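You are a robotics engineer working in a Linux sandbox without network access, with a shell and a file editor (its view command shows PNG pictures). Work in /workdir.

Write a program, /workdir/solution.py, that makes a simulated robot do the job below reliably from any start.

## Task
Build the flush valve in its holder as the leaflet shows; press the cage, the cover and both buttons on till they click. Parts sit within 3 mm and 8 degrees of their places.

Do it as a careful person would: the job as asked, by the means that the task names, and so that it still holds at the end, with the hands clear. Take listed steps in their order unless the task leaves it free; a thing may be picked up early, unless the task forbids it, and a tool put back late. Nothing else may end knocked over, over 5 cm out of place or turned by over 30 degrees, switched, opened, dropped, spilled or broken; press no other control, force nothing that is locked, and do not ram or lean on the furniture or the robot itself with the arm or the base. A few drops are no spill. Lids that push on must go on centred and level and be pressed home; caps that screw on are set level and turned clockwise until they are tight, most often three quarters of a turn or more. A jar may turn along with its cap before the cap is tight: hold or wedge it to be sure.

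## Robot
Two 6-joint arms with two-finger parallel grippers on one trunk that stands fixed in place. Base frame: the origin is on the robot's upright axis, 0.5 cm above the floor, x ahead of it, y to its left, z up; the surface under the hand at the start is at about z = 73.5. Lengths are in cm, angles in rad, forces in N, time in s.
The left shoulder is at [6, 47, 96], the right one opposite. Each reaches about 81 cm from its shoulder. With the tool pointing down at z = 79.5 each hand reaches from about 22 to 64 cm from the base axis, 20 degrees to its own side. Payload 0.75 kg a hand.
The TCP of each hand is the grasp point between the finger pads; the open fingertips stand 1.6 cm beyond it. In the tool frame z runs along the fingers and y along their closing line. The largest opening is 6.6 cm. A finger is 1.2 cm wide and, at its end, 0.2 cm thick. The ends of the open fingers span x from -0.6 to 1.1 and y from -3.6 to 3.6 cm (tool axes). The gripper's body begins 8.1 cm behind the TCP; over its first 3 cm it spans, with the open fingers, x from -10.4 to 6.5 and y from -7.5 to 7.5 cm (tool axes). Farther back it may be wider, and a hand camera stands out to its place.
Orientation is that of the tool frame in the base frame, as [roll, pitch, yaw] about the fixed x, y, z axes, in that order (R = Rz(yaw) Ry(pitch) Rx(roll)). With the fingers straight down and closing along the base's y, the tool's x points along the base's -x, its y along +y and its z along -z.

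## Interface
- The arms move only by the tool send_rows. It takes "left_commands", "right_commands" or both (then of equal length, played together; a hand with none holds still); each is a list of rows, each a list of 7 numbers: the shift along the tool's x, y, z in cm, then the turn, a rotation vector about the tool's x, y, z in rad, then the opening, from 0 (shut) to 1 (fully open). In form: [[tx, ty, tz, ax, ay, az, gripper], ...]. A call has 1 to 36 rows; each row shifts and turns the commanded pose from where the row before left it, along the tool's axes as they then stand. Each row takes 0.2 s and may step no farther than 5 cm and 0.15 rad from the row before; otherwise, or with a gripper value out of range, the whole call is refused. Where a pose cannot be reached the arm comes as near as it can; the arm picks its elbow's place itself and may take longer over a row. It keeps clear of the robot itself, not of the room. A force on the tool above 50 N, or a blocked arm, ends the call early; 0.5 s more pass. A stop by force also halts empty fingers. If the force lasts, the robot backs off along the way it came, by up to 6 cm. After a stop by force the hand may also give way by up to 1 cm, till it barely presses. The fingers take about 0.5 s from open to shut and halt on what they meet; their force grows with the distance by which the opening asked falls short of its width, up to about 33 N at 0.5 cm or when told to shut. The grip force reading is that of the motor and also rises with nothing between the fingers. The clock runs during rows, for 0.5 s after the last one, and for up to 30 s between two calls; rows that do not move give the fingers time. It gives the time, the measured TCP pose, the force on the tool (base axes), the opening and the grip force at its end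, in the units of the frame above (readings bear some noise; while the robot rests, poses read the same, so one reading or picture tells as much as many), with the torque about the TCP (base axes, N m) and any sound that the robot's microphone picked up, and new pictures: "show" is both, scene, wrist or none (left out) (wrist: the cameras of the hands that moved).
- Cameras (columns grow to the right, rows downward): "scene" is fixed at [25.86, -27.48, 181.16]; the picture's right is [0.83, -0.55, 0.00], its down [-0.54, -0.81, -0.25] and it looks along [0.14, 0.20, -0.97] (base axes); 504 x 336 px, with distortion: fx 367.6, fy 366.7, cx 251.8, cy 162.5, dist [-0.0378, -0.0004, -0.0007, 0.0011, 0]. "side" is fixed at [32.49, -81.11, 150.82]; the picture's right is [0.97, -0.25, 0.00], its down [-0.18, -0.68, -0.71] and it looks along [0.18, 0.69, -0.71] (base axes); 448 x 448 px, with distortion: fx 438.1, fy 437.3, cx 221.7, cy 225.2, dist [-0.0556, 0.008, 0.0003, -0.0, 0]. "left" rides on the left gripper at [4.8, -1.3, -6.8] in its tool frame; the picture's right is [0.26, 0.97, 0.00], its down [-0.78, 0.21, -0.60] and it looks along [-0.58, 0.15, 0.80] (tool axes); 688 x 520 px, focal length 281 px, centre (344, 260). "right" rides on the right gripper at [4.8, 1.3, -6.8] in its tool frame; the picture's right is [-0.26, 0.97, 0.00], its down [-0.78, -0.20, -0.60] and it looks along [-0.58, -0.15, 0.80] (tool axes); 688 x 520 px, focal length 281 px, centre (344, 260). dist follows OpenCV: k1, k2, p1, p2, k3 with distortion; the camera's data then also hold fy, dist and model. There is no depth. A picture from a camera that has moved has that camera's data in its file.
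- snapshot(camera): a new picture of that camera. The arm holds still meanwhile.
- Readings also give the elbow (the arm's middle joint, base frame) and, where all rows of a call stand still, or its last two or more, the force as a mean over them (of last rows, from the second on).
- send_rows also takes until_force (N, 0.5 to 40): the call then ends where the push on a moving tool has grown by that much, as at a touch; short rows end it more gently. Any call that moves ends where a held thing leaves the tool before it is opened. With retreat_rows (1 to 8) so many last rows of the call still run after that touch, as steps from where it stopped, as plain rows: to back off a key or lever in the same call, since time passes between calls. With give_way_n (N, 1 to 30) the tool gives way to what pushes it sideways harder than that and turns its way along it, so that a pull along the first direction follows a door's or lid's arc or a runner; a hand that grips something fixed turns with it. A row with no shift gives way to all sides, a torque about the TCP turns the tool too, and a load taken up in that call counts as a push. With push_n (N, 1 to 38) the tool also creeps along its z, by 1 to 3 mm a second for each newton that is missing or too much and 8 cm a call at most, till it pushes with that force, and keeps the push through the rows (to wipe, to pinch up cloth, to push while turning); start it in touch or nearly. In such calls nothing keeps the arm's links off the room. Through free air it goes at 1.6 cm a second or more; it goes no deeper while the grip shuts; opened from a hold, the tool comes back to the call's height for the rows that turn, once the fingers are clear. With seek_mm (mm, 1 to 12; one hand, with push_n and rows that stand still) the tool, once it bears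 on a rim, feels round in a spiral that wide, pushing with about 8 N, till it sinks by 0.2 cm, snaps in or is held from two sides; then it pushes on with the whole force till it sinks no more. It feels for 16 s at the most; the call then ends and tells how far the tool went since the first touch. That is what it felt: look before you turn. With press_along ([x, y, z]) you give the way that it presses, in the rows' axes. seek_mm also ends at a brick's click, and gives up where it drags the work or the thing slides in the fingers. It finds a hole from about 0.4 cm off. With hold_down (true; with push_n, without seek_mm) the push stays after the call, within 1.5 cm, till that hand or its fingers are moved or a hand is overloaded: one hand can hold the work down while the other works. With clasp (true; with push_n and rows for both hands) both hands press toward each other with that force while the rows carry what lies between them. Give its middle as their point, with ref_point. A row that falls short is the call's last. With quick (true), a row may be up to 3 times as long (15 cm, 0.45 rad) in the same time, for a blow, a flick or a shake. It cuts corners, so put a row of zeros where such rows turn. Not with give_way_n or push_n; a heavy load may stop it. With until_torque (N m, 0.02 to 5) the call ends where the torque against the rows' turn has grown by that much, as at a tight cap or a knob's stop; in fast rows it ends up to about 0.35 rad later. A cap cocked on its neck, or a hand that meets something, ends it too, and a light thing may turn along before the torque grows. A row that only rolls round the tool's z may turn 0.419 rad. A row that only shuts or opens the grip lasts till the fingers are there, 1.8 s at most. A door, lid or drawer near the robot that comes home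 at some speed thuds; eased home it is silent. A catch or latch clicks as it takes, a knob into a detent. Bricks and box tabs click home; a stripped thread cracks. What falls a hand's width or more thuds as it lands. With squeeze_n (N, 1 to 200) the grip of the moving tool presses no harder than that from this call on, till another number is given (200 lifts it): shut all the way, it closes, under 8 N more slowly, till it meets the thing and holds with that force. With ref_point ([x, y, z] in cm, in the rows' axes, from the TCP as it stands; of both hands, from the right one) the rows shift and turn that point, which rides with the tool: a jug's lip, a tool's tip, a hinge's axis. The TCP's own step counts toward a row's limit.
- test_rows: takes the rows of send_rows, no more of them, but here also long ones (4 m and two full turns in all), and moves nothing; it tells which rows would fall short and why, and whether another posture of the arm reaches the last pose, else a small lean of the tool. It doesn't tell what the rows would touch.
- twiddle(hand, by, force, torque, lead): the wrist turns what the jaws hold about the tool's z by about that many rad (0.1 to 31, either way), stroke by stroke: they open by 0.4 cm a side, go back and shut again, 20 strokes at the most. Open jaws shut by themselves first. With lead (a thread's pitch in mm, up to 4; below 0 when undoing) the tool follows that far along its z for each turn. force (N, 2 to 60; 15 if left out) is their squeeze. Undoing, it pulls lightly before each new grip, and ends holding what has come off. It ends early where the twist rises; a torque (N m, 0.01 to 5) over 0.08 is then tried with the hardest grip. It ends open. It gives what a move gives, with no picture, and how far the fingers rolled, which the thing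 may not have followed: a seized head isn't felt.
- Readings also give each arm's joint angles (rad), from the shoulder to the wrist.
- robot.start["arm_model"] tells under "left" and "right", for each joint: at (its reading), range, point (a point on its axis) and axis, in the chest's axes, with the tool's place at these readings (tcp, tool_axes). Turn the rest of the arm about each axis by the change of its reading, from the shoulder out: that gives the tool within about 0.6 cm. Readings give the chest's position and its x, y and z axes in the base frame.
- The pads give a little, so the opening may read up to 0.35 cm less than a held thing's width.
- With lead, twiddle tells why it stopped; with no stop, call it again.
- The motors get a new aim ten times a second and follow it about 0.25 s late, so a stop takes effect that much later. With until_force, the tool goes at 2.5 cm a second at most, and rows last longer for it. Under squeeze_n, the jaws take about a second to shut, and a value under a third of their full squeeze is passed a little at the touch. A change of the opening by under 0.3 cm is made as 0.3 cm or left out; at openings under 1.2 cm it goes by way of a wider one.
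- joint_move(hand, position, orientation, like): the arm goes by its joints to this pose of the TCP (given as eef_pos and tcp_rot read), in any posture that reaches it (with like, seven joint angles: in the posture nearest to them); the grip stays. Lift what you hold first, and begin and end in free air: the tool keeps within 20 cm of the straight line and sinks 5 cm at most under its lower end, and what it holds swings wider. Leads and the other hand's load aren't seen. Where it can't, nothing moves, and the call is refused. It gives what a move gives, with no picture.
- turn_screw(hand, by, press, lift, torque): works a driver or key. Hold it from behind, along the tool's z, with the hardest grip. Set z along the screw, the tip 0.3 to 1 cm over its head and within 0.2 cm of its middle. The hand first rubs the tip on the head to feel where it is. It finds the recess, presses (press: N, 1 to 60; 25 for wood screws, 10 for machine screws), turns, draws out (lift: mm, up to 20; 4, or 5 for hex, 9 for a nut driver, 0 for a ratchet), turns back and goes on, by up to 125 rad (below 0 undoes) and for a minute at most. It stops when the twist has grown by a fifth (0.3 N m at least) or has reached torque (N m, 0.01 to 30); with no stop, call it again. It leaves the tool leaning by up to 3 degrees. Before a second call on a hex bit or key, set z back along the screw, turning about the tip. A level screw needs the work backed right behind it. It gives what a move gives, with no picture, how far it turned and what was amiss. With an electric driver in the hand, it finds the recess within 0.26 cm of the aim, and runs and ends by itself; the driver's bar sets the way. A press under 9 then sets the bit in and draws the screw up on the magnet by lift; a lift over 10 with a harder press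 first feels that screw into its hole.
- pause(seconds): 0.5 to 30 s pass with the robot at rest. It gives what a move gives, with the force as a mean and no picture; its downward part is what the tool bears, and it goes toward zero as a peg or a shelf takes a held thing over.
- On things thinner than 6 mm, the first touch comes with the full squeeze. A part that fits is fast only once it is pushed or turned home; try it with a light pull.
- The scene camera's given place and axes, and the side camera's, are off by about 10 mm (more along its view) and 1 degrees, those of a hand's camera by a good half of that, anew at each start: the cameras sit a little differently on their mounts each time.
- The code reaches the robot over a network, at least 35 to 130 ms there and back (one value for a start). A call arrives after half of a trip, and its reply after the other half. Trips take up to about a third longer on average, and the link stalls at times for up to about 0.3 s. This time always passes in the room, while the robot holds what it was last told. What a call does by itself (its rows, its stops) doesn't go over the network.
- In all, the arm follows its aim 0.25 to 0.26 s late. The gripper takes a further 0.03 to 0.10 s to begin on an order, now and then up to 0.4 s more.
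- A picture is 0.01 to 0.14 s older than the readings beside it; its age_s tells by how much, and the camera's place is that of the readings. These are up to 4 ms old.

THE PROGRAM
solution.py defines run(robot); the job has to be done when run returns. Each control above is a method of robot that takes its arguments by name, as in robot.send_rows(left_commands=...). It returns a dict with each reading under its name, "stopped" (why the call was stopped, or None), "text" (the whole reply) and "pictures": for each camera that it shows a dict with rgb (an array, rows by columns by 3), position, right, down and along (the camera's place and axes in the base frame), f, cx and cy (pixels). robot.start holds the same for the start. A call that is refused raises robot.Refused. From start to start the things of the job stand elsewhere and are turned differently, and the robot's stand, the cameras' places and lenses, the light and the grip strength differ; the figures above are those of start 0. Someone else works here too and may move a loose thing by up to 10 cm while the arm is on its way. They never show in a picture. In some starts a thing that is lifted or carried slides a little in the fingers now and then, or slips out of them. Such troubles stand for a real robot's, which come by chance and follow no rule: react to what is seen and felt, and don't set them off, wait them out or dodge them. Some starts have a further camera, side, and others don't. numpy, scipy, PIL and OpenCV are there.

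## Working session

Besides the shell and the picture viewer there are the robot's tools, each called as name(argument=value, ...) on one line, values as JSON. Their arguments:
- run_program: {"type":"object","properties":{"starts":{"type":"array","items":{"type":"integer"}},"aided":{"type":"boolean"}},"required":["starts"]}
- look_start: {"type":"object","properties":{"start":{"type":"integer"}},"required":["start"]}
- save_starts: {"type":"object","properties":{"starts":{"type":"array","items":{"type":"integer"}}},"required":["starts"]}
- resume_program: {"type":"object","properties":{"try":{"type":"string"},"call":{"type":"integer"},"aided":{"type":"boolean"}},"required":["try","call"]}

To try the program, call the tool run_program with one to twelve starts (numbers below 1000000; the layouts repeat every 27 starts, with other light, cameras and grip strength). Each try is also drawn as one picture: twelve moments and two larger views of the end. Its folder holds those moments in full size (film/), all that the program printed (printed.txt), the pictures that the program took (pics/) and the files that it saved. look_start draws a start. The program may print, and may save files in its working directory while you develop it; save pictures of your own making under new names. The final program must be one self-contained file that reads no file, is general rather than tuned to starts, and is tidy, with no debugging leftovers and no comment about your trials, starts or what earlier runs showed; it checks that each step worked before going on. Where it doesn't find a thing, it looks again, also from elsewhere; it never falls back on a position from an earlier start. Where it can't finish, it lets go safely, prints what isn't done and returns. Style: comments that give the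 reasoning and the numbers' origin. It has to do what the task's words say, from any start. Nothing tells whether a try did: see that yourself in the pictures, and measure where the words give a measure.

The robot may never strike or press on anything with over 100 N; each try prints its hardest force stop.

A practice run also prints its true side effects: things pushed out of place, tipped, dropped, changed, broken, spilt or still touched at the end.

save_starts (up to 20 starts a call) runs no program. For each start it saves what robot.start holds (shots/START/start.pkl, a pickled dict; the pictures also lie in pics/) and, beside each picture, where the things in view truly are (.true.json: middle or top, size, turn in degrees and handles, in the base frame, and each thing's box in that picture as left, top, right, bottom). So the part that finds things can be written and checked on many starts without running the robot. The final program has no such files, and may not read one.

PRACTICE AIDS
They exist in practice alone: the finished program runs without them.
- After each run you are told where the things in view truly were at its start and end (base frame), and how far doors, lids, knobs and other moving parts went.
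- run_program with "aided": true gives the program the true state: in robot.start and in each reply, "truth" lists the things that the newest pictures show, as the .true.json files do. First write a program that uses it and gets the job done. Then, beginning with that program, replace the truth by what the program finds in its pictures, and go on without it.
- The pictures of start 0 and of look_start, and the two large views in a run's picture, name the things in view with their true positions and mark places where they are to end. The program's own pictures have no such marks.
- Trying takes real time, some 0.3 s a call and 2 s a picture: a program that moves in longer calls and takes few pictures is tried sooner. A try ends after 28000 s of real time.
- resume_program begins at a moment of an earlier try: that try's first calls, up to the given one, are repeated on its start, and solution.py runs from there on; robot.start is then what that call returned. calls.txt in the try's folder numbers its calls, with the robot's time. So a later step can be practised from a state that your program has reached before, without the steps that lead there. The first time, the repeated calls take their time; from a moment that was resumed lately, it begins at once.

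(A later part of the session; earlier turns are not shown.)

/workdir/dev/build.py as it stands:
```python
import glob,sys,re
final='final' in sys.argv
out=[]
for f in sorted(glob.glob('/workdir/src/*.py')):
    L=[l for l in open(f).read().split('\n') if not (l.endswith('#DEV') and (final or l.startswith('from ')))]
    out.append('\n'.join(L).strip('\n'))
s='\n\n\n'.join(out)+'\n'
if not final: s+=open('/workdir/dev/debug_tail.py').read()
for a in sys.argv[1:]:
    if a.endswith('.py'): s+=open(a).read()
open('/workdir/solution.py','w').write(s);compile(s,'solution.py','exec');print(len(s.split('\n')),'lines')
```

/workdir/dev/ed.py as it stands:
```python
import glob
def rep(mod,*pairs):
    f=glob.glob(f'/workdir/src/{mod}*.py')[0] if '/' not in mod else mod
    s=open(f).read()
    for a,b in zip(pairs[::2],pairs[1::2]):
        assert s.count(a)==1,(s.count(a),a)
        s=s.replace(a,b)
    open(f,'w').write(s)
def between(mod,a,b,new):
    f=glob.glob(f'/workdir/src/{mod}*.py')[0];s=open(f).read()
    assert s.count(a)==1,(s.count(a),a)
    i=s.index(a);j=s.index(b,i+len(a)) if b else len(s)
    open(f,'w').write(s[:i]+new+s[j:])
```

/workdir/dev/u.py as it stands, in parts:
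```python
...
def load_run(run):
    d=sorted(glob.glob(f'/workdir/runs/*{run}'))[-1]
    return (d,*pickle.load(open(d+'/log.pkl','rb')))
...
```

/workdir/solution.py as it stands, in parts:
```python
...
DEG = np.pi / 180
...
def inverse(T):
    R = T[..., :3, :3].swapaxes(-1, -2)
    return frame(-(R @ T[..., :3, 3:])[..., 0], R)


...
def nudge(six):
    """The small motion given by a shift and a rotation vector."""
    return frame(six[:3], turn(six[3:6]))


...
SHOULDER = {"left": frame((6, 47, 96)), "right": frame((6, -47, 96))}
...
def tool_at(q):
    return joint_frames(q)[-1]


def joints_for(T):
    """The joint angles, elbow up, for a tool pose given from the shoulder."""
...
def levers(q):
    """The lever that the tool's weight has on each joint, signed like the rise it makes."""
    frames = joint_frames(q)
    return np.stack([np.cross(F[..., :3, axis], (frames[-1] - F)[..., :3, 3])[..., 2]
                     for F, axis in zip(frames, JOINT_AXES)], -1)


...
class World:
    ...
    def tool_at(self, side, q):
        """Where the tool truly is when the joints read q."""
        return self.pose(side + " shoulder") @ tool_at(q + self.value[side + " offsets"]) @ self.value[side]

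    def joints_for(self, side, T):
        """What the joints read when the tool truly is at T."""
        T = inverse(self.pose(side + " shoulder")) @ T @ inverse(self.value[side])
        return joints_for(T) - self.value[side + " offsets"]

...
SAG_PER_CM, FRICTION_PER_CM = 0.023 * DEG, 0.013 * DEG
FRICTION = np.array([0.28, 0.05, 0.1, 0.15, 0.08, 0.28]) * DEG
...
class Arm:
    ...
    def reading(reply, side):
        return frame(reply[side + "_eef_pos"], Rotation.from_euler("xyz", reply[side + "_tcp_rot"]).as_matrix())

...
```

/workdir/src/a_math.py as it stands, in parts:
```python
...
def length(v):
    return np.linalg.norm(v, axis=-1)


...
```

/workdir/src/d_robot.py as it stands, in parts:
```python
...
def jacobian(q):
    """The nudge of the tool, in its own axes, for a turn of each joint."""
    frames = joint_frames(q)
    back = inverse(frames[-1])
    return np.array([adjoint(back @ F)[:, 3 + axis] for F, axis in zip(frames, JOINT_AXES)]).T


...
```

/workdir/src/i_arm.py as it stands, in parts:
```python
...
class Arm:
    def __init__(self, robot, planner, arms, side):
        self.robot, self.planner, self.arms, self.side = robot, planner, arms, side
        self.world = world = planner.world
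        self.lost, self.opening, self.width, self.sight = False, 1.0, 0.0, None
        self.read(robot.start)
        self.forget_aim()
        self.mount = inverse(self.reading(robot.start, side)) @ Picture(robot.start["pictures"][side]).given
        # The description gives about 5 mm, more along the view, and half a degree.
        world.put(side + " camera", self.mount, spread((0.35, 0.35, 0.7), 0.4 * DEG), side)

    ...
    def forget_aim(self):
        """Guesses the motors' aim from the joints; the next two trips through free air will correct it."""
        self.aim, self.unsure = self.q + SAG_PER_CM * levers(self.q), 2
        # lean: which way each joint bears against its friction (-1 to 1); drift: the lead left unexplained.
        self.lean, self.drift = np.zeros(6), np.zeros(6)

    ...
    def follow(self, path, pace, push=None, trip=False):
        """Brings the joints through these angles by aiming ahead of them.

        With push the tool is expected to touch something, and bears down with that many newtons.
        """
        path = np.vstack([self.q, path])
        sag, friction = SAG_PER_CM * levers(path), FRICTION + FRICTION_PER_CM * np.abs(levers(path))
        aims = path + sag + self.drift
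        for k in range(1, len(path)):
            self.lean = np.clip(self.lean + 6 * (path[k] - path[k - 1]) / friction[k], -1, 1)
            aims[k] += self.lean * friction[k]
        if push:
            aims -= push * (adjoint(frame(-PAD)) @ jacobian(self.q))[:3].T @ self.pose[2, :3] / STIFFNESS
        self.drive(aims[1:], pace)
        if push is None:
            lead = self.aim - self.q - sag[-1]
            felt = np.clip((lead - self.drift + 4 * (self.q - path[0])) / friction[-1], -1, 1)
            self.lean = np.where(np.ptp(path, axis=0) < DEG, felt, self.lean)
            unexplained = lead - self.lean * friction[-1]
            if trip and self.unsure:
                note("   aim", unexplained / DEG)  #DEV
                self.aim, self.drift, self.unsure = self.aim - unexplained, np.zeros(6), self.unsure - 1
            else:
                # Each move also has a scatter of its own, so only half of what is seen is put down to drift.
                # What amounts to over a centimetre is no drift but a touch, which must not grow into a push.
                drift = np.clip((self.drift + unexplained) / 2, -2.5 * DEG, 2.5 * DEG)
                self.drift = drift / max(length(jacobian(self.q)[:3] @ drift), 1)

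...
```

run_program(starts=[251,252,253,254,255,256,243,229], aided=true)

```text
start 251: the program ran to its end; ended at 955 s after 750 calls; force stops 0; side effects: none; picture: runs/032_start251/film.png
truly, at the start (base frame, cm): tank gasket middle [30.6, -2.2, 75.1], turned 46.0 degrees; valve seat middle [42.3, 3.5, 80.2], turned -93.0 degrees; valve seal middle [43.5, 29.1, 75.2], turned 126.0 degrees; lift tube middle [50.1, 26.2, 78.1], turned 167.0 degrees; green float middle [56.9, 20.2, 75.6], turned 12.0 degrees; blue float middle [70.4, 34.0, 76.0], turned 29.0 degrees; overflow pipe middle [46.6, -27.9, 80.4], turned -117.0 degrees; overflow funnel middle [63.8, -5.2, 76.0], turned 139.0 degrees; valve cage middle [58.2, -16.0, 77.1], turned 125.0 degrees; top cover middle [63.5, -38.7, 75.7], turned -73.0 degrees; big button middle [43.4, -15.0, 75.3], turned 46.0 degrees; small button middle [39.2, -8.0, 75.3], turned -40.0 degrees
truly, at the end (base frame, cm): tank gasket middle [49.8, 1.5, 78.3], turned -23.0 degrees; valve seat middle [49.9, -0.3, 82.2], turned -86.0 degrees; valve seal middle [49.7, 1.5, 80.3], turned 124.0 degrees; lift tube middle [49.7, 1.5, 83.6], turned -136.0 degrees; green float middle [49.8, 1.5, 82.2], turned -46.0 degrees; blue float middle [49.8, 1.6, 84.5], turned 8.0 degrees; overflow pipe middle [50.1, -3.3, 84.9], turned -139.0 degrees; overflow funnel middle [63.8, -5.2, 76.0], turned 139.0 degrees; valve cage middle [49.7, 1.5, 83.5], turned 49.0 degrees; top cover middle [63.5, -38.7, 75.7], turned -73.0 degrees; big button middle [43.4, -15.0, 75.3], turned 46.0 degrees; small button middle [39.2, -8.0, 75.3], turned -40.0 degrees
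Not fitted: pipe, cover, funnel, big button, small button
750 sim 955.00 real 1523.16 pictures 307

start 252: the program ran to its end; ended at 804 s after 564 calls; force stops 0; side effects: none; picture: runs/032_start252/film.png
truly, at the start (base frame, cm): tank gasket middle [33.7, 2.5, 73.5], turned -141.0 degrees; valve seat middle [39.9, 18.3, 78.7], turned 88.0 degrees; valve seal middle [61.4, 11.1, 73.6], turned -33.0 degrees; lift tube middle [54.1, 32.6, 76.6], turned -2.0 degrees; green float middle [64.7, 41.3, 74.0], turned -57.0 degrees; blue float middle [63.2, 25.0, 74.4], turned 10.0 degrees; overflow pipe middle [51.6, -22.9, 78.9], turned -92.0 degrees; overflow funnel middle [27.2, -12.1, 74.4], turned 110.0 degrees; valve cage middle [53.0, -14.2, 75.5], turned 35.0 degrees; top cover middle [45.0, -14.3, 74.1], turned -83.0 degrees; big button middle [43.6, 7.6, 73.7], turned -15.0 degrees; small button middle [62.5, -11.1, 73.7], turned -115.0 degrees
truly, at the end (base frame, cm): tank gasket middle [52.9, 3.5, 76.8], turned 125.0 degrees; valve seat middle [52.9, 1.5, 80.9], turned -90.0 degrees; valve seal middle [52.9, 3.4, 78.8], turned -51.0 degrees; lift tube middle [52.9, 3.5, 82.3], turned -155.0 degrees; green float middle [52.9, 3.5, 80.9], turned -65.0 degrees; blue float middle [52.9, 3.4, 83.2], turned -51.0 degrees; overflow pipe middle [52.9, -1.6, 83.7], turned -118.0 degrees; overflow funnel middle [52.9, -1.6, 89.8], turned 174.0 degrees; valve cage middle [52.9, 3.4, 82.2], turned -135.0 degrees; top cover middle [52.9, 1.4, 87.2], turned -89.0 degrees; big button middle [52.9, 4.4, 88.3], turned -90.0 degrees; small button middle [52.9, 2.2, 88.3], turned 90.0 degrees
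cage: it isn't between the fingers
The valve is built.
564 sim 804.10 real 1305.68 pictures 209

start 253: the program ran to its end; ended at 898 s after 690 calls; force stops 0; side effects: none; picture: runs/032_start253/film.png
truly, at the start (base frame, cm): tank gasket middle [53.1, 17.9, 74.8], turned -178.0 degrees; valve seat middle [34.2, 15.4, 80.3], turned -152.0 degrees; valve seal middle [63.0, 36.0, 74.9], turned -24.0 degrees; lift tube middle [49.6, 28.6, 78.1], turned 56.0 degrees; green float middle [36.1, 5.4, 75.3], turned 43.0 degrees; blue float middle [40.4, 26.9, 75.7], turned 168.0 degrees; overflow pipe middle [45.0, -24.7, 80.5], turned -119.0 degrees; overflow funnel middle [58.9, 0.7, 75.7], turned -168.0 degrees; valve cage middle [62.6, -12.7, 76.9], turned 159.0 degrees; top cover middle [53.3, -27.4, 75.4], turned -90.0 degrees; big button middle [47.8, -12.9, 75.0], turned -34.0 degrees; small button middle [53.9, -13.7, 75.0], turned -74.0 degrees
truly, at the end (base frame, cm): tank gasket middle [47.8, 1.8, 78.3], turned 112.0 degrees; valve seat middle [47.9, -0.2, 82.5], turned -89.0 degrees; valve seal middle [47.9, 1.9, 80.4], turned -29.0 degrees; lift tube middle [47.9, 1.8, 84.1], turned 80.0 degrees; green float middle [47.8, 1.8, 82.6], turned -90.0 degrees; blue float middle [47.9, 1.8, 85.0], turned 123.0 degrees; overflow pipe middle [47.9, -3.5, 85.5], turned -128.0 degrees; overflow funnel middle [58.9, 0.7, 75.7], turned -168.0 degrees; valve cage middle [47.8, 1.8, 84.0], turned -134.0 degrees; top cover middle [53.3, -27.4, 75.4], turned -90.0 degrees; big button middle [47.8, -12.9, 75.0], turned -34.0 degrees; small button middle [53.9, -13.7, 75.0], turned -74.0 degrees
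Not fitted: pipe, cover, funnel, big button, small button
690 sim 897.60 real 1458.90 pictures 277

start 254: the program ran to its end; ended at 886 s after 750 calls; force stops 0; side effects: none; picture: runs/032_start254/film.png
truly, at the start (base frame, cm): tank gasket middle [35.0, 3.4, 73.6], turned 116.0 degrees; valve seat middle [57.1, 27.5, 78.9], turned 19.0 degrees; valve seal middle [66.8, 10.7, 73.7], turned 119.0 degrees; lift tube middle [45.7, 29.1, 76.7], turned 147.0 degrees; green float middle [59.7, 41.5, 74.1], turned 62.0 degrees; blue float middle [43.8, 39.3, 74.5], turned 100.0 degrees; overflow pipe middle [57.7, -12.4, 79.1], turned -102.0 degrees; overflow funnel middle [53.6, -6.2, 74.5], turned 2.0 degrees; valve cage middle [44.4, -10.2, 75.7], turned 74.0 degrees; top cover middle [48.4, -20.4, 74.3], turned -6.0 degrees; big button middle [58.9, -17.5, 73.8], turned 74.0 degrees; small button middle [67.9, -34.8, 73.8], turned 62.0 degrees
truly, at the end (base frame, cm): tank gasket middle [48.9, 10.4, 76.9], turned 49.0 degrees; valve seat middle [49.0, 8.5, 81.0], turned -86.0 degrees; valve seal middle [48.8, 10.4, 79.0], turned 86.0 degrees; lift tube middle [48.9, 10.4, 82.5], turned -173.0 degrees; green float middle [48.9, 10.3, 81.0], turned 55.0 degrees; blue float middle [48.9, 10.3, 83.3], turned 37.0 degrees; overflow pipe middle [49.2, 5.4, 83.8], turned -122.0 degrees; overflow funnel middle [53.6, -6.2, 74.5], turned 2.0 degrees; valve cage middle [48.9, 10.4, 82.4], turned -131.0 degrees; top cover middle [48.4, -20.4, 74.3], turned -6.0 degrees; big button middle [58.9, -17.5, 73.8], turned 74.0 degrees; small button middle [67.9, -34.8, 73.8], turned 62.0 degrees
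Not fitted: pipe, cover, funnel, big button, small button
750 sim 886.40 real 1547.58 pictures 292

start 255: the program ran to its end; ended at 882 s after 718 calls; force stops 0; side effects: none; picture: runs/032_start255/film.png
truly, at the start (base frame, cm): tank gasket middle [34.8, 34.9, 73.7], turned -27.0 degrees; valve seat middle [44.6, 16.0, 78.8], turned 11.0 degrees; valve seal middle [64.7, 8.8, 73.8], turned -128.0 degrees; lift tube middle [51.5, 39.7, 76.7], turned -165.0 degrees; green float middle [43.6, -0.4, 74.2], turned 5.0 degrees; blue float middle [48.5, 24.6, 74.6], turned 101.0 degrees; overflow pipe middle [62.2, -13.9, 78.9], turned -104.0 degrees; overflow funnel middle [37.7, -15.0, 74.6], turned -109.0 degrees; valve cage middle [34.1, 6.4, 75.7], turned 59.0 degrees; top cover middle [51.2, -20.5, 74.3], turned -46.0 degrees; big button middle [54.3, -31.7, 73.9], turned -11.0 degrees; small button middle [60.2, -31.1, 73.9], turned 73.0 degrees
truly, at the end (base frame, cm): tank gasket middle [50.9, 8.3, 76.9], turned 25.0 degrees; valve seat middle [51.0, 6.5, 80.8], turned -87.0 degrees; valve seal middle [50.9, 8.3, 78.9], turned -147.0 degrees; lift tube middle [50.9, 8.3, 82.2], turned 87.0 degrees; green float middle [50.8, 8.3, 80.8], turned -30.0 degrees; blue float middle [50.8, 8.4, 83.0], turned 29.0 degrees; overflow pipe middle [51.2, 3.5, 83.5], turned -36.0 degrees; overflow funnel middle [37.7, -15.0, 74.6], turned -109.0 degrees; valve cage middle [50.9, 8.3, 82.1], turned 50.0 degrees; top cover middle [51.2, -20.5, 74.3], turned -46.0 degrees; big button middle [54.3, -31.7, 73.9], turned -11.0 degrees; small button middle [60.2, -31.1, 73.9], turned 73.0 degrees
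Not fitted: pipe, cover, funnel, big button, small button
718 sim 882.00 real 1461.81 pictures 288

start 256: the program ran to its end; ended at 918 s after 644 calls; force stops 0; side effects: none; picture: runs/032_start256/film.png
truly, at the start (base frame, cm): tank gasket middle [54.4, 18.9, 73.8], turned 29.0 degrees; valve seat middle [39.9, 37.8, 79.0], turned 147.0 degrees; valve seal middle [35.5, 22.0, 73.9], turned -23.0 degrees; lift tube middle [60.3, 6.4, 76.9], turned -16.0 degrees; green float middle [64.6, 32.9, 74.3], turned 117.0 degrees; blue float middle [63.9, 19.7, 74.7], turned -8.0 degrees; overflow pipe middle [41.9, -17.0, 79.2], turned -124.0 degrees; overflow funnel middle [47.8, -28.3, 74.7], turned -160.0 degrees; valve cage middle [55.9, -3.2, 75.8], turned -25.0 degrees; top cover middle [32.0, 6.0, 74.5], turned -63.0 degrees; big button middle [59.6, -17.3, 74.0], turned 98.0 degrees; small button middle [29.3, -4.6, 74.0], turned -154.0 degrees
truly, at the end (base frame, cm): tank gasket middle [48.1, 5.3, 77.1], turned -114.0 degrees; valve seat middle [48.0, 3.4, 81.1], turned -92.0 degrees; valve seal middle [48.0, 5.3, 79.1], turned -173.0 degrees; lift tube middle [48.1, 5.4, 82.5], turned -30.0 degrees; green float middle [48.1, 5.3, 81.1], turned 59.0 degrees; blue float middle [48.1, 5.4, 83.4], turned -54.0 degrees; overflow pipe middle [47.9, 0.4, 83.8], turned -148.0 degrees; overflow funnel middle [47.9, 0.4, 89.9], turned -175.0 degrees; valve cage middle [48.1, 5.3, 82.4], turned 42.0 degrees; top cover middle [48.0, 3.3, 87.3], turned -91.0 degrees; big button middle [48.1, 6.2, 88.4], turned 88.0 degrees; small button middle [48.0, 4.1, 88.4], turned -90.0 degrees
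The valve is built.
644 sim 918.30 real 1449.02 pictures 236

start 243: the program ran to its end; ended at 951 s after 641 calls; force stops 0; side effects: none; picture: runs/032_start243/film.png
truly, at the start (base frame, cm): tank gasket middle [37.9, 27.3, 74.0], turned -77.0 degrees; valve seat middle [33.5, -11.0, 79.5], turned -29.0 degrees; valve seal middle [21.2, 15.6, 74.1], turned -152.0 degrees; lift tube middle [48.9, 18.6, 77.3], turned -138.0 degrees; green float middle [43.7, 4.5, 74.5], turned -172.0 degrees; blue float middle [61.9, 26.2, 74.9], turned -7.0 degrees; overflow pipe middle [66.4, -23.4, 79.7], turned -99.0 degrees; overflow funnel middle [39.2, -47.0, 74.9], turned 74.0 degrees; valve cage middle [49.4, -49.3, 76.1], turned -70.0 degrees; top cover middle [45.5, -27.5, 74.7], turned -150.0 degrees; big button middle [46.3, -39.6, 74.2], turned -172.0 degrees; small button middle [40.7, -20.0, 74.2], turned 1.0 degrees
truly, at the end (base frame, cm): tank gasket middle [49.3, -7.6, 77.5], turned -18.0 degrees; valve seat middle [49.4, -9.7, 81.7], turned -86.0 degrees; valve seal middle [49.3, -7.7, 79.6], turned -40.0 degrees; lift tube middle [49.3, -7.7, 83.2], turned 103.0 degrees; green float middle [49.3, -7.8, 81.7], turned -168.0 degrees; blue float middle [49.3, -7.7, 84.1], turned -2.0 degrees; overflow pipe middle [65.9, -23.4, 79.7], turned -100.0 degrees; overflow funnel middle [39.2, -47.0, 74.9], turned 74.0 degrees; valve cage middle [49.3, -7.7, 83.1], turned 139.0 degrees; top cover middle [45.5, -27.5, 74.7], turned -150.0 degrees; big button middle [46.3, -39.6, 74.2], turned -172.0 degrees; small button middle [40.7, -20.0, 74.2], turned 1.0 degrees
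seal: the left arm fell short (stopped in row 6 (left hand): the held thing left the tool; the commanded pose is now the measured one)
seal: the left arm fell short (stopped in row 9 (left hand): the held thing left the tool; the commanded pose is now the measured one)
seal: the fingers missed it
seal: the fingers missed it
seal: it isn't between the fingers
seal: it isn't between the fingers
seal: it isn't between the fingers
green float: it isn't between the fingers
pipe: it isn't between the fingers
pipe: it isn't between the fingers
pipe: it isn't between the fingers
pipe: it isn't between the fingers
pipe: it isn't between the fingers
pipe: it isn't between the fingers
pipe: it isn't between the fingers
pipe: it isn't between the fingers
pipe: it isn't between the fingers
pipe: it isn't between the fingers
pipe: it isn't between the fingers
pipe: it isn't between the fingers
pipe: it isn't between the fingers
pipe: it isn't between the fingers
pipe: it isn't between the fingers
pipe: it isn't between the fingers
Not fitted: pipe, cover, funnel, big button, small button
641 sim 951.40 real 1247.92 pictures 197

start 229: the program ran to its end; ended at 1029 s after 771 calls; force stops 0; side effects: none; picture: runs/032_start229/film.png
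truly, at the start (base frame, cm): tank gasket middle [54.4, 18.9, 73.8], turned 29.0 degrees; valve seat middle [39.9, 37.8, 79.0], turned 147.0 degrees; valve seal middle [35.5, 22.0, 73.9], turned -23.0 degrees; lift tube middle [60.3, 6.4, 76.9], turned -16.0 degrees; green float middle [64.6, 32.9, 74.3], turned 117.0 degrees; blue float middle [63.9, 19.7, 74.7], turned -8.0 degrees; overflow pipe middle [41.9, -17.0, 79.2], turned -124.0 degrees; overflow funnel middle [47.8, -28.3, 74.7], turned -160.0 degrees; valve cage middle [55.9, -3.2, 75.8], turned -25.0 degrees; top cover middle [32.0, 6.0, 74.5], turned -63.0 degrees; big button middle [59.6, -17.3, 74.0], turned 98.0 degrees; small button middle [29.3, -4.6, 74.0], turned -154.0 degrees
truly, at the end (base frame, cm): tank gasket middle [48.0, 5.5, 77.1], turned 17.0 degrees; valve seat middle [48.0, 3.6, 81.1], turned -91.0 degrees; valve seal middle [48.0, 5.4, 79.2], turned 8.0 degrees; lift tube middle [48.0, 5.5, 82.5], turned -38.0 degrees; green float middle [48.0, 5.5, 81.1], turned 61.0 degrees; blue float middle [48.0, 5.5, 83.4], turned -64.0 degrees; overflow pipe middle [48.0, 0.5, 83.9], turned -118.0 degrees; overflow funnel middle [47.8, -28.3, 74.7], turned -160.0 degrees; valve cage middle [48.0, 5.5, 82.4], turned -135.0 degrees; top cover middle [32.0, 6.0, 74.5], turned -63.0 degrees; big button middle [59.6, -17.3, 74.0], turned 98.0 degrees; small button middle [29.3, -4.6, 74.0], turned -154.0 degrees
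seal: it has turned too far in the fingers
Not fitted: pipe, cover, funnel, big button, small button
771 sim 1028.90 real 1725.64 pictures 310
```

```bash
cd /workdir && grep "==" runs/032_start243/log.txt | tr '\n' ';'; echo; n=$(grep "== pipe" runs/032_start243/log.txt | cut -d' ' -f1); W=170 dev/lg 032_start243 $n $((n+30)) | head -30; grep -h "pipe left" runs/032*/log.txt; for s in 252 256; do n=$(grep "== funnel" runs/032_start$s/log.txt | head -1| cut -d' ' -f1); W=130 dev/lg 032_start$s $n $((n+60)) "settle|aim|#|sink" | head -12; done
```

```text
16 == gasket;49 == seat;91 == seal;263 == tube;306 == green float;358 == blue float;400 == cage;478 == pipe;
478 #164 r 1
478 placed [6.4 7.4] [-1.2 -0.8 0.7 -0.6 0.9 -0.4]
478 == pipe
478 plan pipe right tilt 75 stops 0 costs 0.02 0.19
478 travel room 0.98 0.98 2.85
480 #165 r 4
485 settle 3 [2. -1.5 10. ] [0.2 -0.4 -0.5] drift [-0.2 -0.9 0.2 0.3 0.1 -0. ]
487 #166 r 1
488 SETBACK pipe it isn't between the fingers
488 plan pipe right tilt 25 stops 0 costs 0.04 0.28
490 #167 r 1
495 settle 3 [3.6 -0.7 11. ] [-0. -0.5 0.2] drift [-0.3 -0.9 0.1 0. -0. -0.1]
497 #168 r 1
498 SETBACK pipe it isn't between the fingers
498 plan pipe right tilt 40 stops 0 costs 0.00 0.36
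498 travel room 0.78 0.78 2.65
500 #169 r 3
505 settle 3 [2.7 -1. 14.2] [0.5 -0.6 0. ] drift [-0.3 -1.1 0.4 0.4 -0. -0. ]
507 #170 r 2
508 SETBACK pipe it isn't between the fingers
508 plan pipe right tilt 40 stops 0 costs 0.10 0.35
769 pipe left [0.8 0.3 -0.5 -0. -0.1 -0. ]
639 pipe left [193.7 -2. -49.2 0.1 0. -0. ]
748 pipe left [-1.3 -0. -0.4 -0.2 0.1 0. ]
383 pipe left [-0.3 -0. 5.2 -0. 0.1 0. ]
688 pipe left [-0.2 0.1 -0.6 0. -0.1 0. ]
748 pipe left [-0.5 0.3 -0.8 0. 0. -0. ]
716 pipe left [0.1 0.2 -0.7 0. -0. 0. ]
439 pipe left [-0.9 0.3 3.5 -0. -0.1 -0. ]
424 placed [7.5 6.7] [0.5 -0.1 0.4 0.1 0.9 0.3]
424 == funnel
424 plan funnel left tilt 45 stops 0 costs 0.00 1.64
433 gap 3.94 expected 4.09 32.70
440 error [1.5 -2. 41.6 -0.8 0. 0. ] [1.2 -2.3 41.8 -0.8 0.1 0. ]
446 error [-0.5 0.4 16.4 0.1 -0.4 0. ] [-1.2 0.6 16.4 0.5 0.5 -0. ]
452 error [-0.7 0.5 5.2 0. 0.3 -0. ] [-0.8 0.5 5. 0. 0.4 -0. ]
459 error [-1.8 -2.1 0.8 -0.6 -0.3 -0. ] [-1.6 -2.1 1.2 0.2 -0.5 0. ]
464 placed [8.2 0. ] [-0.2 -0.3 0.4 -0.3 0.4 0. ]
464 == big button
464 plan big button left tilt 40 stops 0 costs 0.25 1.75
471 gap 3.22 expected 3.26 33.00
497 placed [6.5 6.9] [-0.2 0.6 -0. 0.3 0.7 -0.1]
497 == funnel
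497 plan funnel right tilt 40 stops 0 costs 0.01 1.31
504 gap 3.76 expected 4.02 32.20
509 refit in hand 0.90 6.40
509 in hand change [-5.7 1.2 -0.4 2.2 12.4 -0.1] 3.64
510 error [-3.4 2.9 38.2 0.5 -0.2 0. ] [-9. 3.6 38.2 3. 11.9 -0.3]
515 error [0.9 -0.5 19.5 -0.4 -0.3 -0. ] [0.7 -1. 19.8 -0.7 0.2 0. ]
520 in hand change [-0.3 -0.7 -0.4 -1.9 1. -0.4] 3.62
521 error [-0.5 0.9 4.1 0.3 -0.1 0. ] [-0.7 0.3 4.4 -1.5 0.9 0. ]
528 error [1.9 2.1 4.1 0.7 -0.1 0. ] [2.1 2.6 5.3 0.5 0.2 -0. ]
533 choose [9. 8.9 8.9 8.9 8.8]
```

```bash
cd /workdir && W=150 dev/lg 032_start243 91 320 "#|sink|error" | cut -c1-140 | head -70; cat > /tmp/t.py <<'E'
from u import *
d,S,C=load_run('032_start243')
C=[c for c in C if c[1]=='send_rows']
for i,c in enumerate(C):
    if c[3].get('stopped'):
        for k in range(i-1,i+3): print(C[k][0],[x[0] for x in C[k][2] if 'comm' in x],C[k][3]['left_eef_pos'],C[k][3]['right_eef_pos'])
        print(c[3]['text'][:300])
E
dev/py /tmp/t.py
```

```text
91 placed [6.9 7.4] [-0.1 0.6 0.5 0.1 -0.2 -0.2]
91 == seal
91 plan seal left tilt 45 stops 0 costs 2.04 4.75
94 settle 0 [-0.7 -1. -2.6] [-0.2 -0.1 0. ] drift [-0.1 -0.2 -0.2 0.1 -0.1 -0.2]
96 settle 0 [0.5 -0.6 1. ] [0.1 -0.1 0.3] drift [-0.1 -0.1 -0.3 0.1 0. -0.2]
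97 gap 1.75 expected 1.80 9.40
98 !! {'stopped': 'stopped in row 6 (left hand): the held thing left the tool; the commanded pose is now the measured one', 'stopped in row 
98 SETBACK seal the left arm fell short (stopped in row 6 (left hand): the held thing left the tool; the commanded pose is now the measured 
102 aim [-0.1 0. 0.1 -0.1 -0.1 0.2]
103 within seal 1.15 [20.9 16.3 0. ] 0.00
103 found [('seal', 1.15)] missing set() 0.37
103 plan seal left tilt 45 stops 0 costs 2.08 4.76
104 aim [0. -0. -0.3 0.2 -0.2 -0.2]
107 settle 1 [-1.3 1.4 -0.7] [-0. -0.2 -0.2] drift [0. -0. 0.3 -0.2 0.1 0.1]
109 settle 0 [-0.6 0.4 0.5] [0.2 -0.1 0.1] drift [0.1 0. 0.3 -0.2 0.2 0.1]
110 gap 1.75 expected 1.80 9.40
112 in hand change [-1.3 -0.1 0.3 0.4 0.9 0.1] 1.70
113 travel room 1.01 1.01 2.43
114 !! {'stopped': 'stopped in row 9 (left hand): the held thing left the tool; the commanded pose is now the measured one', 'stopped in row
114 SETBACK seal the left arm fell short (stopped in row 9 (left hand): the held thing left the tool; the commanded pose is now the measured
118 aim [-0.1 0.1 -0.2 -0.1 0.3 0.1]
119 found [('seal', 1.16)] missing set() 0.39
119 plan seal right tilt 45 stops 0 costs 1.65 4.69
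120 aim [0.1 0.3 -0. -0.1 -0. 0. ]
127 settle 3 [5.1 2.4 12.1] [0.7 0.1 -0.6] drift [-0.3 -0.8 -0.1 -1. -0.2 0.3]
133 settle 3 [1.6 -1. 2.7] [0.3 -0.3 0.3] drift [-0.6 -0.6 -0. -1.7 -0.1 0.6]
134 gap 0.00 expected 1.80 23.30
136 SETBACK seal the fingers missed it
139 found [('seal', 1.17)] missing set() 0.37
139 plan seal left tilt 45 stops 0 costs 1.93 4.74
142 settle 0 [-0.5 -0.7 -2.5] [-0.1 0.3 0.2] drift [-0.1 -0.3 0.1 0.2 -0.4 0. ]
144 settle 0 [-0.2 0.1 0.6] [0.1 -0.3 -0.1] drift [-0.1 -0.3 0. 0.2 -0.3 -0.1]
145 gap 1.75 expected 1.80 8.50
150 refit in hand 0.47 0.97
150 in hand change [-0.1 -0.5 -2.5 -1.3 0.1 -0. ] 1.68
155 refit in hand 0.45 0.63
155 in hand change [-1.2 -1.3 0.1 -1.7 1.5 -0.1] 1.68
158 settle 2 [-0.3 -0.3 -1.5] [-0.1 -0.1 -0.1] drift [-0.1 0. 0.2 0.6 0.1 -0.4]
164 refit in hand 0.46 1.24
164 in hand change [2.4 2.5 -0.9 1.9 -0.8 0.1] 1.38
174 refit in hand 0.43 1.00
174 in hand change [2.2 1.7 2.8 4.8 -6.1 -0. ] 1.38
180 choose [8.1 3. 4.4 2.8 2.5 1.7 1.5 1.5 1.6 1.9 2. 1.9 1.8 1.8 2.4 2.6 7.1 7.6 7.8 8. 8.1 8. 7.8 7.6]
180 placed [8.1 7.9] [0.3 -0.1 73.9 5.1 -5.4 0.2]
180 plan seal right tilt 80 stops 0 costs 1.75 3.68
188 settle 3 [2. -0.9 10.8] [-0.1 -0.4 0.5] drift [-0.3 -0.9 0.1 -0.6 0.1 -0.1]
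194 settle 3 [2.4 -0.9 8.9] [-0.1 -0.6 0.6] drift [-0.3 -0.8 0. -0.6 0.3 -0. ]
195 gap 0.00 expected 1.80 23.50
197 SETBACK seal the fingers missed it
199 plan seal right tilt 80 stops 0 costs 2.67 3.62
206 settle 3 [2.8 -0.6 14.9] [-0.2 -0.5 0.2] drift [-0.2 -0.9 0.2 -0.5 0.3 -0. ]
209 SETBACK seal it isn't between the fingers
209 plan seal right tilt 80 stops 0 costs 3.67 3.64
216 settle 3 [2.6 -1. 10.8] [-0. -0.5 0.4] drift [-0.3 -0.9 0.1 -0.5 0.2 -0.1]
219 SETBACK seal it isn't between the fingers
219 plan seal right tilt 45 stops 0 costs 3.09 4.92
226 settle 3 [1.2 -1.7 9.8] [-0.3 -0.4 0.1] drift [-0.1 -0.9 -0. -0.5 0.3 0. ]
229 SETBACK seal it isn't between the fingers
229 plan seal left tilt 80 stops 0 costs 2.32 5.62
233 settle 0 [0.9 -0.6 -3.5] [-0.1 0.1 0.2] drift [0. 0.1 0.4 0.3 0.2 -0.1]
235 settle 0 [0.3 0.7 0.4] [0.2 0.3 0.4] drift [0.1 -0. 0.5 0.5 0.1 -0.2]
236 gap 1.38 expected 1.80 8.90
237 refit in hand 0.45 0.89
237 in hand change [-1. -1.2 0.9 1.4 -1.9 -0.1] 1.38
239 refit in hand 0.45 0.09
257 in hand change [-0.5 -0. 3.3 0.5 0.1 -0. ] 1.75
263 placed [6.4 8.9] [0.3 -0.6 0.2 -0.9 0.7 0. ]
263 == tube
263 plan tube left tilt 65 stops 0 costs 0.07 1.88
266 settle 0 [1.7 0.7 -1.7] [0.1 -0.1 -0.6] drift [0. -0.3 0.3 0.2 0. -0.2]
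97 ['l'] [21.2, 16.56, 75.9] [48.92, -8.07, 90.68]
98 ['l'] [21.04, 16.84, 78.8] [48.84, -8.15, 90.66]
99 ['l'] [21.07, 16.83, 78.77] [48.89, -8.11, 90.68]
100 ['l'] [21.0, 16.93, 79.2] [48.89, -8.11, 90.68]
time_s: 166.3
left_eef_pos: [21.04, 16.84, 78.8]
left_tcp_rot: [-3.114, 0.808, 0.42]
left_force: [0.3, 0.2, -0.4]
left_ft_torque: [0.01, 0.07, -0.03]
left_finger_gap: 0.0
left_gripper_force: 0.0
left_joint angles: [0.716, 0.581, 0.0, 1.986, 0.78, 1.157, -2.56]
left_elbow: [22.2, 32.9, 117.8]
right_e
113 ['r'] [21.0, 17.07, 79.12] [40.22, -22.91, 87.87]
114 ['l'] [30.83, 11.56, 80.85] [40.24, -22.94, 87.86]
115 ['l'] [30.87, 11.54, 80.83] [40.24, -22.95, 87.86]
116 ['l'] [30.83, 11.6, 81.22] [40.24, -22.95, 87.86]
time_s: 191.5
left_eef_pos: [30.83, 11.56, 80.85]
left_tcp_rot: [-2.971, 0.342, 0.831]
left_force: [-0.5, 1.1, -0.3]
left_ft_torque: [-0.09, -0.01, 0.0]
left_finger_gap: 0.0
left_gripper_force: 0.0
left_joint angles: [0.803, 0.595, 0.0, 1.623, 0.387, 1.114, -1.744]
left_elbow: [21.1, 31.4, 117.48]
r
```

```bash
cd /workdir && cat > /tmp/t.py <<'E'
from u import *
from solution import *
d,S,C=load_run('032_start243')
C=[c for c in C if c[1]=='send_rows']
R=[c for c in C if 'right_commands' in c[2]]
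for a,b in zip(R,R[1:]):
    if 80<b[0]<130 and len(b[2]['right_commands'])>8:
        A=Arm.reading(a[3],'right');B=Arm.reading(b[3],'right');T=A
        for r in b[2]['right_commands']: T=T@nudge(np.array(r[:6]))
        print(b[0],len(b[2]['right_commands']),(B-T)[:3,3])
E
dev/py /tmp/t.py
```

```text
113 12 [ 0.02  0.3  -0.1 ]
121 12 [ 0.34 -0.4  -0.41]
128 10 [1.03 0.46 2.  ]
```

```bash
cd /workdir && cat > /tmp/t.py <<'E'
from u import *
from solution import *
d,S,C=load_run('032_start243')
C=[c for c in C if c[1]=='send_rows']
R=[c for c in C if 'right_commands' in c[2]]
T=Arm.reading(C[0][3],'right') if C[0] is not R[0] else None
if T is None: T=Arm.reading(R[0][3],'right'); R=R[1:]
for b in R:
    B=Arm.reading(b[3],'right')
    for r in b[2]['right_commands']: T=T@nudge(np.array(r[:6]))
    if 84<b[0]<140 or 180<b[0]<186: print(b[0],len(b[2]['right_commands']),(T-B)[:3,3],B[:3,3], b[3]['right_force'])
E
dev/py /tmp/t.py
```

```text
87 1 [0.02 0.38 1.16] [49.5  -7.55 83.86] [6.9, 4.1, -0.8]
88 5 [0.31 0.56 1.7 ] [49.55 -7.47 84.51] [1.8, 0.9, -1.7]
89 8 [0.53 0.07 1.75] [48.92 -8.06 90.67] [-0.4, 0.0, -2.9]
113 12 [ 0.53 -0.12  1.23] [ 40.22 -22.91  87.87] [4.3, 2.9, -0.4]
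121 12 [0.78 0.52 1.75] [27.78 10.2  81.69] [-3.4, -5.7, 2.5]
123 6 [0.51 0.73 1.82] [27.33 12.11 77.56] [-3.9, -5.5, 3.9]
124 1 [0.61 0.67 1.75] [27.22 12.19 76.87] [-4.2, -5.5, 2.2]
125 2 [1.29 0.67 3.34] [27.35 12.28 76.95] [1.9, 3.9, -3.4]
126 1 [1.23 0.53 3.04] [27.19 11.98 76.7 ] [4.3, 5.6, -3.2]
127 1 [1.39 0.73 3.17] [27.29 12.26 77.22] [-0.2, -0.5, -1.0]
128 10 [0.52 0.48 1.16] [26.96 13.42 75.43] [-3.1, -6.7, 5.9]
130 1 [1.11 0.26 1.47] [27.13 13.54 75.4 ] [-4.1, -5.2, 3.7]
131 1 [ 1.04 -0.    1.69] [27.15 13.58 75.4 ] [2.5, 7.0, 3.2]
132 1 [1.4  0.44 2.58] [27.18 13.5  75.39] [-1.5, -1.3, 1.3]
133 1 [1.33 0.56 2.44] [27.3  13.31 75.44] [-2.3, -4.2, 0.0]
134 1 [1.15 0.56 2.4 ] [27.48 13.31 75.48] [-2.2, -3.9, 1.0]
135 1 [1.15 0.49 2.34] [27.48 13.38 75.54] [-0.7, -0.9, 1.1]
136 8 [1.04 0.28 3.05] [28.51 10.23 79.91] [3.1, 7.1, -4.5]
137 20 [-0.2  -0.49  0.79] [ 31.35 -43.17 101.08] [3.8, 1.0, 0.4]
182 27 [0.21 0.09 1.77] [43.79 -6.25 93.75] [-2.7, -4.0, 0.7]
184 6 [ 0.67 -0.12  1.84] [46.42 -6.21 90.2 ] [-2.3, -4.7, 0.7]
185 1 [ 0.56 -0.45  1.45] [46.58 -6.22 89.86] [0.2, -0.2, 1.4]
```

```bash
cd /workdir && for r in 031 032; do W=150 dev/lg ${r}_start243 0 92 | grep -E "aim|settle|plan"; done;  W=150 dev/lg 031_start243 93 300 | grep -A4 -E "plan.*right" | grep -v "#"; W=150 dev/lg 032_start243 300 478 | grep -E "plan|settle|SETB"
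```

```text
1 aim [-0.1 0.1 -0. 0. 0.1 -0.2]
3 aim [-0.1 0.1 0.1 0.4 -0. -0.6]
5 aim [0.3 0.1 -0.1 -0.3 -0.1 0.4]
7 aim [-0.2 -0.2 0.1 0.3 0.1 0. ]
16 plan gasket left tilt 40 stops 0 costs 0.16 1.51
20 settle 1 [0.5 -0.7 -0.1] [-0. -0.1 0.2] drift [0.1 -0.1 -0.4 0.2 0.1 0.1]
22 settle 0 [0.8 0.2 1.2] [-0.1 0. -0.2] drift [0.1 -0.2 -0.4 0.1 0.1 -0. ]
38 settle 3 [0.7 0.1 -0.4] [-0. -0.3 -0. ] drift [0.2 -0.1 -0.1 0.3 0.4 -0.1]
50 plan seat right tilt 15 stops 0 costs 0.00 0.00
54 settle 0 [0.5 0.6 -2.7] [0.4 0. 0.1] drift [-0. 0.1 -0.2 -0.4 -0. 0.2]
56 settle 0 [0.3 -0.1 0.1] [0.4 -0.2 -0.2] drift [-0. 0. 0. -0.4 -0.3 0.1]
68 settle 1 [-0.3 0.6 1.6] [-0.2 0.1 0. ] drift [-0. 0. -0.4 -0.2 0.1 0. ]
76 settle 1 [0.4 0.9 0.3] [0.3 -0.2 0.1] drift [0.1 0. -0.4 -0.4 0.1 0.3]
89 plan seal left tilt 45 stops 0 costs 2.05 4.73
92 settle 0 [0.2 -1.6 -2.8] [-0.3 0.4 0.7] drift [0.1 -0.2 -0.1 0.1 -0.2 -0.1]
1 aim [-0.1 0.1 0. -0.1 0.1 -0.3]
3 aim [0.1 0.1 0. -0. 0.1 0.1]
5 aim [0.2 0.1 -0.2 -0.2 -0.1 0.5]
7 aim [-0.4 0.1 -0.1 0.6 -0.2 -0.5]
16 plan gasket left tilt 40 stops 0 costs 0.16 1.51
20 settle 1 [1.7 -0.8 -0.2] [-0.2 -0. 0.2] drift [-0. -0.2 -0.3 -0.1 0. 0.1]
22 settle 0 [0.8 -0.5 1.2] [-0.3 0.3 -0. ] drift [-0.1 -0.2 -0.3 -0.2 -0.1 0.1]
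36 settle 1 [0.2 -0.1 -1. ] [0.1 -0.3 0.4] drift [0.1 -0. -0.2 -0.1 0.1 0.3]
49 plan seat right tilt 15 stops 0 costs 0.00 0.00
53 settle 0 [-0.2 0.1 -2.2] [0. 0.1 0.1] drift [-0.1 -0. -0. -0.4 0.1 0.1]
56 settle 1 [1. 0.3 1.1] [0.3 -0.2 -0.1] drift [-0.2 -0. -0.1 -0.4 0.1 0. ]
69 settle 2 [0.5 -0.9 0.2] [0.2 0. -0.1] drift [-0.1 -0.2 -0. -0.4 -0.1 0.2]
76 settle 1 [0.7 -0.5 -0.4] [0. 0.4 0. ] drift [-0.1 0.1 -0.6 -0.4 0.4 0.2]
91 plan seal left tilt 45 stops 0 costs 2.04 4.75
132 plan seal right tilt 80 stops 0 costs 1.73 3.68
137 settle 1 [0.8 -0.5 -0.1] [0.2 -0.2 0. ] drift [-0.1 0.2 -0.1 -0.4 0.2 0.1]
139 settle 0 [0.6 -0.8 -0. ] [0.1 0.4 0. ] drift [-0.1 0.2 -0. -0.4 0.2 0.1]
--
210 plan green float right tilt 40 stops 0 costs 0.00 1.39
215 settle 1 [1.4 -0.2 0.8] [-0.1 -0.2 -0.1] drift [-0.1 0.4 -0.4 -0.7 0.2 0.1]
217 settle 0 [-0.3 0.7 -0.3] [0.1 0. -0. ] drift [-0. 0.4 -0.5 -0.7 0.3 0. ]
--
283 plan cage right tilt 80 stops 0 costs 0.34 1.37
287 settle 1 [-0.1 -0.4 1.6] [0.1 0.3 0.1] drift [0.1 -0.2 -0.2 0. 0.1 0.3]
289 settle 0 [0.5 0.5 1.3] [0.1 0.1 0.4] drift [0.1 -0.2 -0.3 -0. 0.2 0.4]
306 plan green float right tilt 40 stops 0 costs 0.00 1.40
314 settle 3 [4.4 -0.4 11.9] [-0.2 -0.9 0.2] drift [-0.3 -0.9 0.4 -0.9 0.2 0.4]
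317 SETBACK green float it isn't between the fingers
317 plan green float right tilt 25 stops 0 costs 0.03 1.44
324 settle 3 [4.8 -0. 15.4] [0.5 -1.1 0.1] drift [-0.2 -0.9 0.1 -0.6 0.1 0.2]
330 settle 3 [3.3 -2.8 6.3] [0.3 -0.2 0.2] drift [-0.4 -0.9 0.2 -0.8 0.4 0.3]
343 settle 3 [4.5 1.4 17. ] [0.3 -0.4 -0.2] drift [-0.1 -1.1 0.1 -0.4 0.1 0.1]
358 plan blue float left tilt 45 stops 0 costs 0.03 1.42
362 settle 1 [0.2 -0.5 -0.4] [0.1 -0.1 0.1] drift [0.1 -0.3 0.1 0. 0. 0.3]
365 settle 1 [0.2 -0.3 2.4] [-0.1 -0.3 0.1] drift [0. -0.4 0.5 -0. -0. 0.2]
379 settle 3 [0.1 -0.1 -0.9] [-0.1 0.2 0.2] drift [-0.1 -0.6 0.6 0.2 -0.3 0. ]
400 plan cage right tilt 80 stops 0 costs 0.28 2.35
407 settle 3 [1.2 -0. 8.7] [-0.3 -0.4 -0.5] drift [-0.3 -1. -0.2 0.7 0.3 -0.5]
413 settle 3 [0.9 -0.1 8.8] [-0.4 -0.6 0. ] drift [-0.3 -1.1 0. 0.7 0.3 -0.4]
427 settle 3 [1.6 -1.9 5.1] [0.1 -0.4 0.1] drift [-0.3 -0.8 0.2 -0.8 0.3 -0.2]
439 settle 3 [1.4 -1. 2.8] [0.2 -0.1 0.3] drift [-0.4 -0.8 0.4 -0.7 0.4 -0.2]
455 plan press cage 1 80.00 [0.7 0.6]
468 settle 3 [0.7 -0.8 2.4] [0. 0.1 -0.2] drift [-0.6 -1.1 0.3 -0.1 -0.1 -0. ]
478 plan pipe right tilt 75 stops 0 costs 0.02 0.19
```

```bash
cd /workdir && cat > /tmp/t.py <<'E'
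from u import *
from solution import *
d,S,C=load_run('032_start243')
D={c[0]:c for c in C}
for n in (98,113,114,121,123): print(n,[l for l in D[n][3]['text'].split('\n') if not l.startswith(('left_','right_','chest'))], D[n][3]['right_joint angles'])
# joint-space: integrate rows from a guessed aim
C=[c for c in C if c[1]=='send_rows']
R=[c for c in C if 'right_commands' in c[2]]
sh=inverse(SHOULDER['right'])
k=[c[0] for c in R].index(89)
q=joints_for(sh@Arm.reading(R[k][3],'right')); T=tool_at(q+SAG_PER_CM*levers(q)+np.array([0,1,0,0,0,0])*np.sign(levers(q))*(FRICTION+FRICTION_PER_CM*abs(levers(q))))
for b in R[k+1:k+24]:
    for r in b[2]['right_commands']: T=T@nudge(np.array(r[:6]))
    q0=q;q=joints_for(sh@Arm.reading(b[3],'right'))
    print(b[0],((joints_for(T)-q-SAG_PER_CM*levers(q))/DEG).round(1),((q-q0)/DEG).round(0),(FRICTION+FRICTION_PER_CM*abs(levers(q)))[1:3]/DEG)
E
dev/py /tmp/t.py
```

```text
98 ['time_s: 166.3', "left joints allow a turn about the tool's z of: [0.349, -5.585]", 'stopped in row 6 (left hand): the held thing left the tool; the commanded pose is now the measured one'] [0.745, 0.702, 0.0, 1.031, -0.03, 1.19, 0.082]
113 ['time_s: 188.7', "right joints allow a turn about the tool's z of: [4.538, -1.396]"] [0.372, 0.202, 0.0, 2.117, 0.963, 0.658, -1.585]
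114 ['time_s: 191.5', "left joints allow a turn about the tool's z of: [1.222, -4.712]", 'stopped in row 9 (left hand): the held thing left the tool; the commanded pose is now the measured one'] [0.372, 0.202, 0.0, 2.121, 0.967, 0.654, -1.588]
121 ['time_s: 206.9', "right joints allow a turn about the tool's z of: [4.363, -1.571]"] [1.018, 0.859, 0.0, 1.232, 0.913, 0.813, -1.435]
123 ['time_s: 208.9', "right joints allow a turn about the tool's z of: [4.538, -1.571]"] [1.04, 0.988, 0.0, 1.131, 0.953, 0.782, -1.457]
113 [-0.3 -1.4  0.6  1.   0.1 -0.8] [-22. -29.  62.  57. -30. -96.] [0.58 0.47]
121 [-0.1 -0.6 -0.4 -0.4  0.2  0. ] [ 37.  38. -51.  -3.   9.   9.] [0.83 0.54]
123 [ 0.4 -0.9  0.1 -0.7 -0.6 -0.1] [ 1.  7. -6.  2. -2. -1.] [0.85 0.53]
124 [ 0.3 -0.8  0.1 -0.8 -0.5  0.2] [ 0.  1. -0. -1. -1.  0.] [0.85 0.53]
125 [-0.3 -2.5  0.5 -0.5 -0.4 -0. ] [ 0. -0. -0. -0. -0.  0.] [0.86 0.54]
126 [-0.3 -2.3  0.5 -1.  -0.   0.5] [-0. -0.  1.  1. -0. -1.] [0.85 0.53]
127 [-0.3 -2.1  0.1 -0.6 -0.4 -0.1] [ 0. -0. -1. -1.  1.  1.] [0.86 0.54]
128 [ 0.2 -0.4  0.5 -0.4 -0.7 -0.2] [ 1.  4. -4. -0. -1.  0.] [0.87 0.54]
130 [-0.3 -0.8  0.7 -0.4 -0.5 -0.4] [ 0.  0. -0. -0. -0. -0.] [0.87 0.54]
131 [-0.4 -1.3  1.1 -1.2  0.2  0.3] [ 0. -0.  1.  1. -1. -0.] [0.87 0.54]
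132 [-0.5 -1.6  0.1 -1.2  0.3  0.4] [-0. -0. -0. -1.  0.  0.] [0.87 0.54]
133 [-0.4 -1.4  0.2 -0.5 -0.2  0.2] [-0. -0. -0. -1.  1.  0.] [0.87 0.54]
134 [-0.3 -1.5  0.5 -0.1 -0.4 -0. ] [-0.  0. -0. -0.  0.  0.] [0.87 0.54]
135 [-0.3 -1.4  0.5 -0.4 -0.1 -0.1] [ 0. -0.  0.  0. -0.  0.] [0.87 0.54]
136 [-0.3 -2.6  1.  -0.6 -0.1 -0.1] [-3. -9.  9. -2.  3.  1.] [0.84 0.53]
137 [-1.2 -1.8  0.6  0.5  0.2 -0.8] [-46. -72.  52. -56.  31.  99.] [0.38 0.5 ]
148 [-0.2 -0.8  0.7  0.9  0.6 -1.2] [   9.   31.    1.   61.  -40. -108.] [0.58 0.48]
182 [ 0.2 -1.1  0.6 -1.   0.2  0.5] [  45.   24.  -29. -146.   28.  225.] [0.73 0.5 ]
184 [-0.4 -1.1  0.5 -1.2  0.   0.6] [-3.  6. -3. -4. -3.  3.] [0.76 0.5 ]
185 [-0.4 -0.9  0.9 -0.6  0.4  0.3] [-0.  1.  0. -1.  0.  1.] [0.76 0.5 ]
186 [-0.3 -2.3  1.1 -0.8  0.2  0.1] [-0.  0. -0.  0.  0. -0.] [0.76 0.5 ]
187 [-0.4 -2.3  1.2 -0.8  0.1  0.3] [ 0.  0.  0. -0.  0.  0.] [0.76 0.5 ]
188 [-0.4 -2.3  1.2 -0.7  0.  -0.1] [ 0.  0.  0. -0.  0. -0.] [0.76 0.5 ]
```

```bash
cd /workdir && W=130 dev/lg 032_start256 533 570 "settle|aim|#" | head -20; cat > /tmp/e.py <<'E'
from ed import *
rep('i_', '''                self.forget_aim()
                self.lost |=''', '''                # A stop puts the commands of both arms back to where they stand.
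                for arm in self.arms.values():
                    arm.forget_aim()
                self.lost |=''',
'''            if trip and self.unsure:
''', '''            # A trip ends in free air, so what is left over there can only be an error in the aim.
            if trip and (self.unsure > 0 or length(jacobian(self.q)[:3] @ unexplained) > 1):
''')
E
dev/py /tmp/e.py; python3 dev/build.py && python3 -c "import solution" && cp -r src bak/src_033
```

```text
533 choose [9. 8.9 8.9 8.9 8.8]
533 placed [8.9 8.8] [0.9 -0.1 3.7 0.2 -0.1 0. ]
533 plan press funnel 1 80.00 [0.3 0.3]
547 sink 3 [1.5 0.3 3.2 0.3 0.3 -0. ] [6.1, 2.3, 3.8] 3.02
548 sink 7 [0.8 -0.9 3.3 0.1 -0.2 0. ] [4.9, 3.7, 7.2] 3.02
549 sink 11 [0.4 -0.7 1.3 -0. -0.3 -0. ] [-2.5, -1.6, 14.4] 3.02
550 sink 11 [0.9 -0.4 -0.5 0.2 0. -0. ] [1.6, 1.1, 14.0] 3.02
551 sink 11 [0.6 -0.6 -0.5 0.3 0.1 -0. ] [5.2, 2.3, 15.4] 3.02
552 sink 14 [1. -0.6 -0.6 -0.1 -0.1 -0. ] [-3.0, -2.0, 17.5] 3.02
553 sink 18 [0.9 -0.7 -0.6 -0.1 -0.3 -0. ] [1.2, -0.5, 20.3] 3.02
554 sink 21 [0.9 -0.6 -0.7 0.1 -0.3 0. ] [3.9, 1.5, 26.4] 3.02
555 sink 25 [0.8 -0.6 -0.7 0.1 -0.2 0. ] [0.8, -1.2, 26.1] 3.02
556 sink 29 [1. -0.9 -0.9 -0. -0.2 -0. ] [1.5, 0.3, 32.8] 3.02
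557 sink 32 [1. -0.9 -0.9 -0. -0.2 -0. ] [-4.0, -2.4, 35.0] 3.02
558 sink 36 [1.1 -1. -1. -0. -0.2 -0. ] [-0.3, -0.8, 39.9] 3.02
559 sink 36 [1.2 -1.6 -1.2 -0.2 -0.5 -0. ] [-4.6, -2.9, 38.7] 3.02
564 placed [8.9 7.9] [0.2 -0.4 0.1 0.4 -0.5 0. ]
564 == big button
564 plan big button right tilt 40 stops 0 costs 0.81 2.73
570 gap 3.15 expected 3.21 32.10
2497 lines
```

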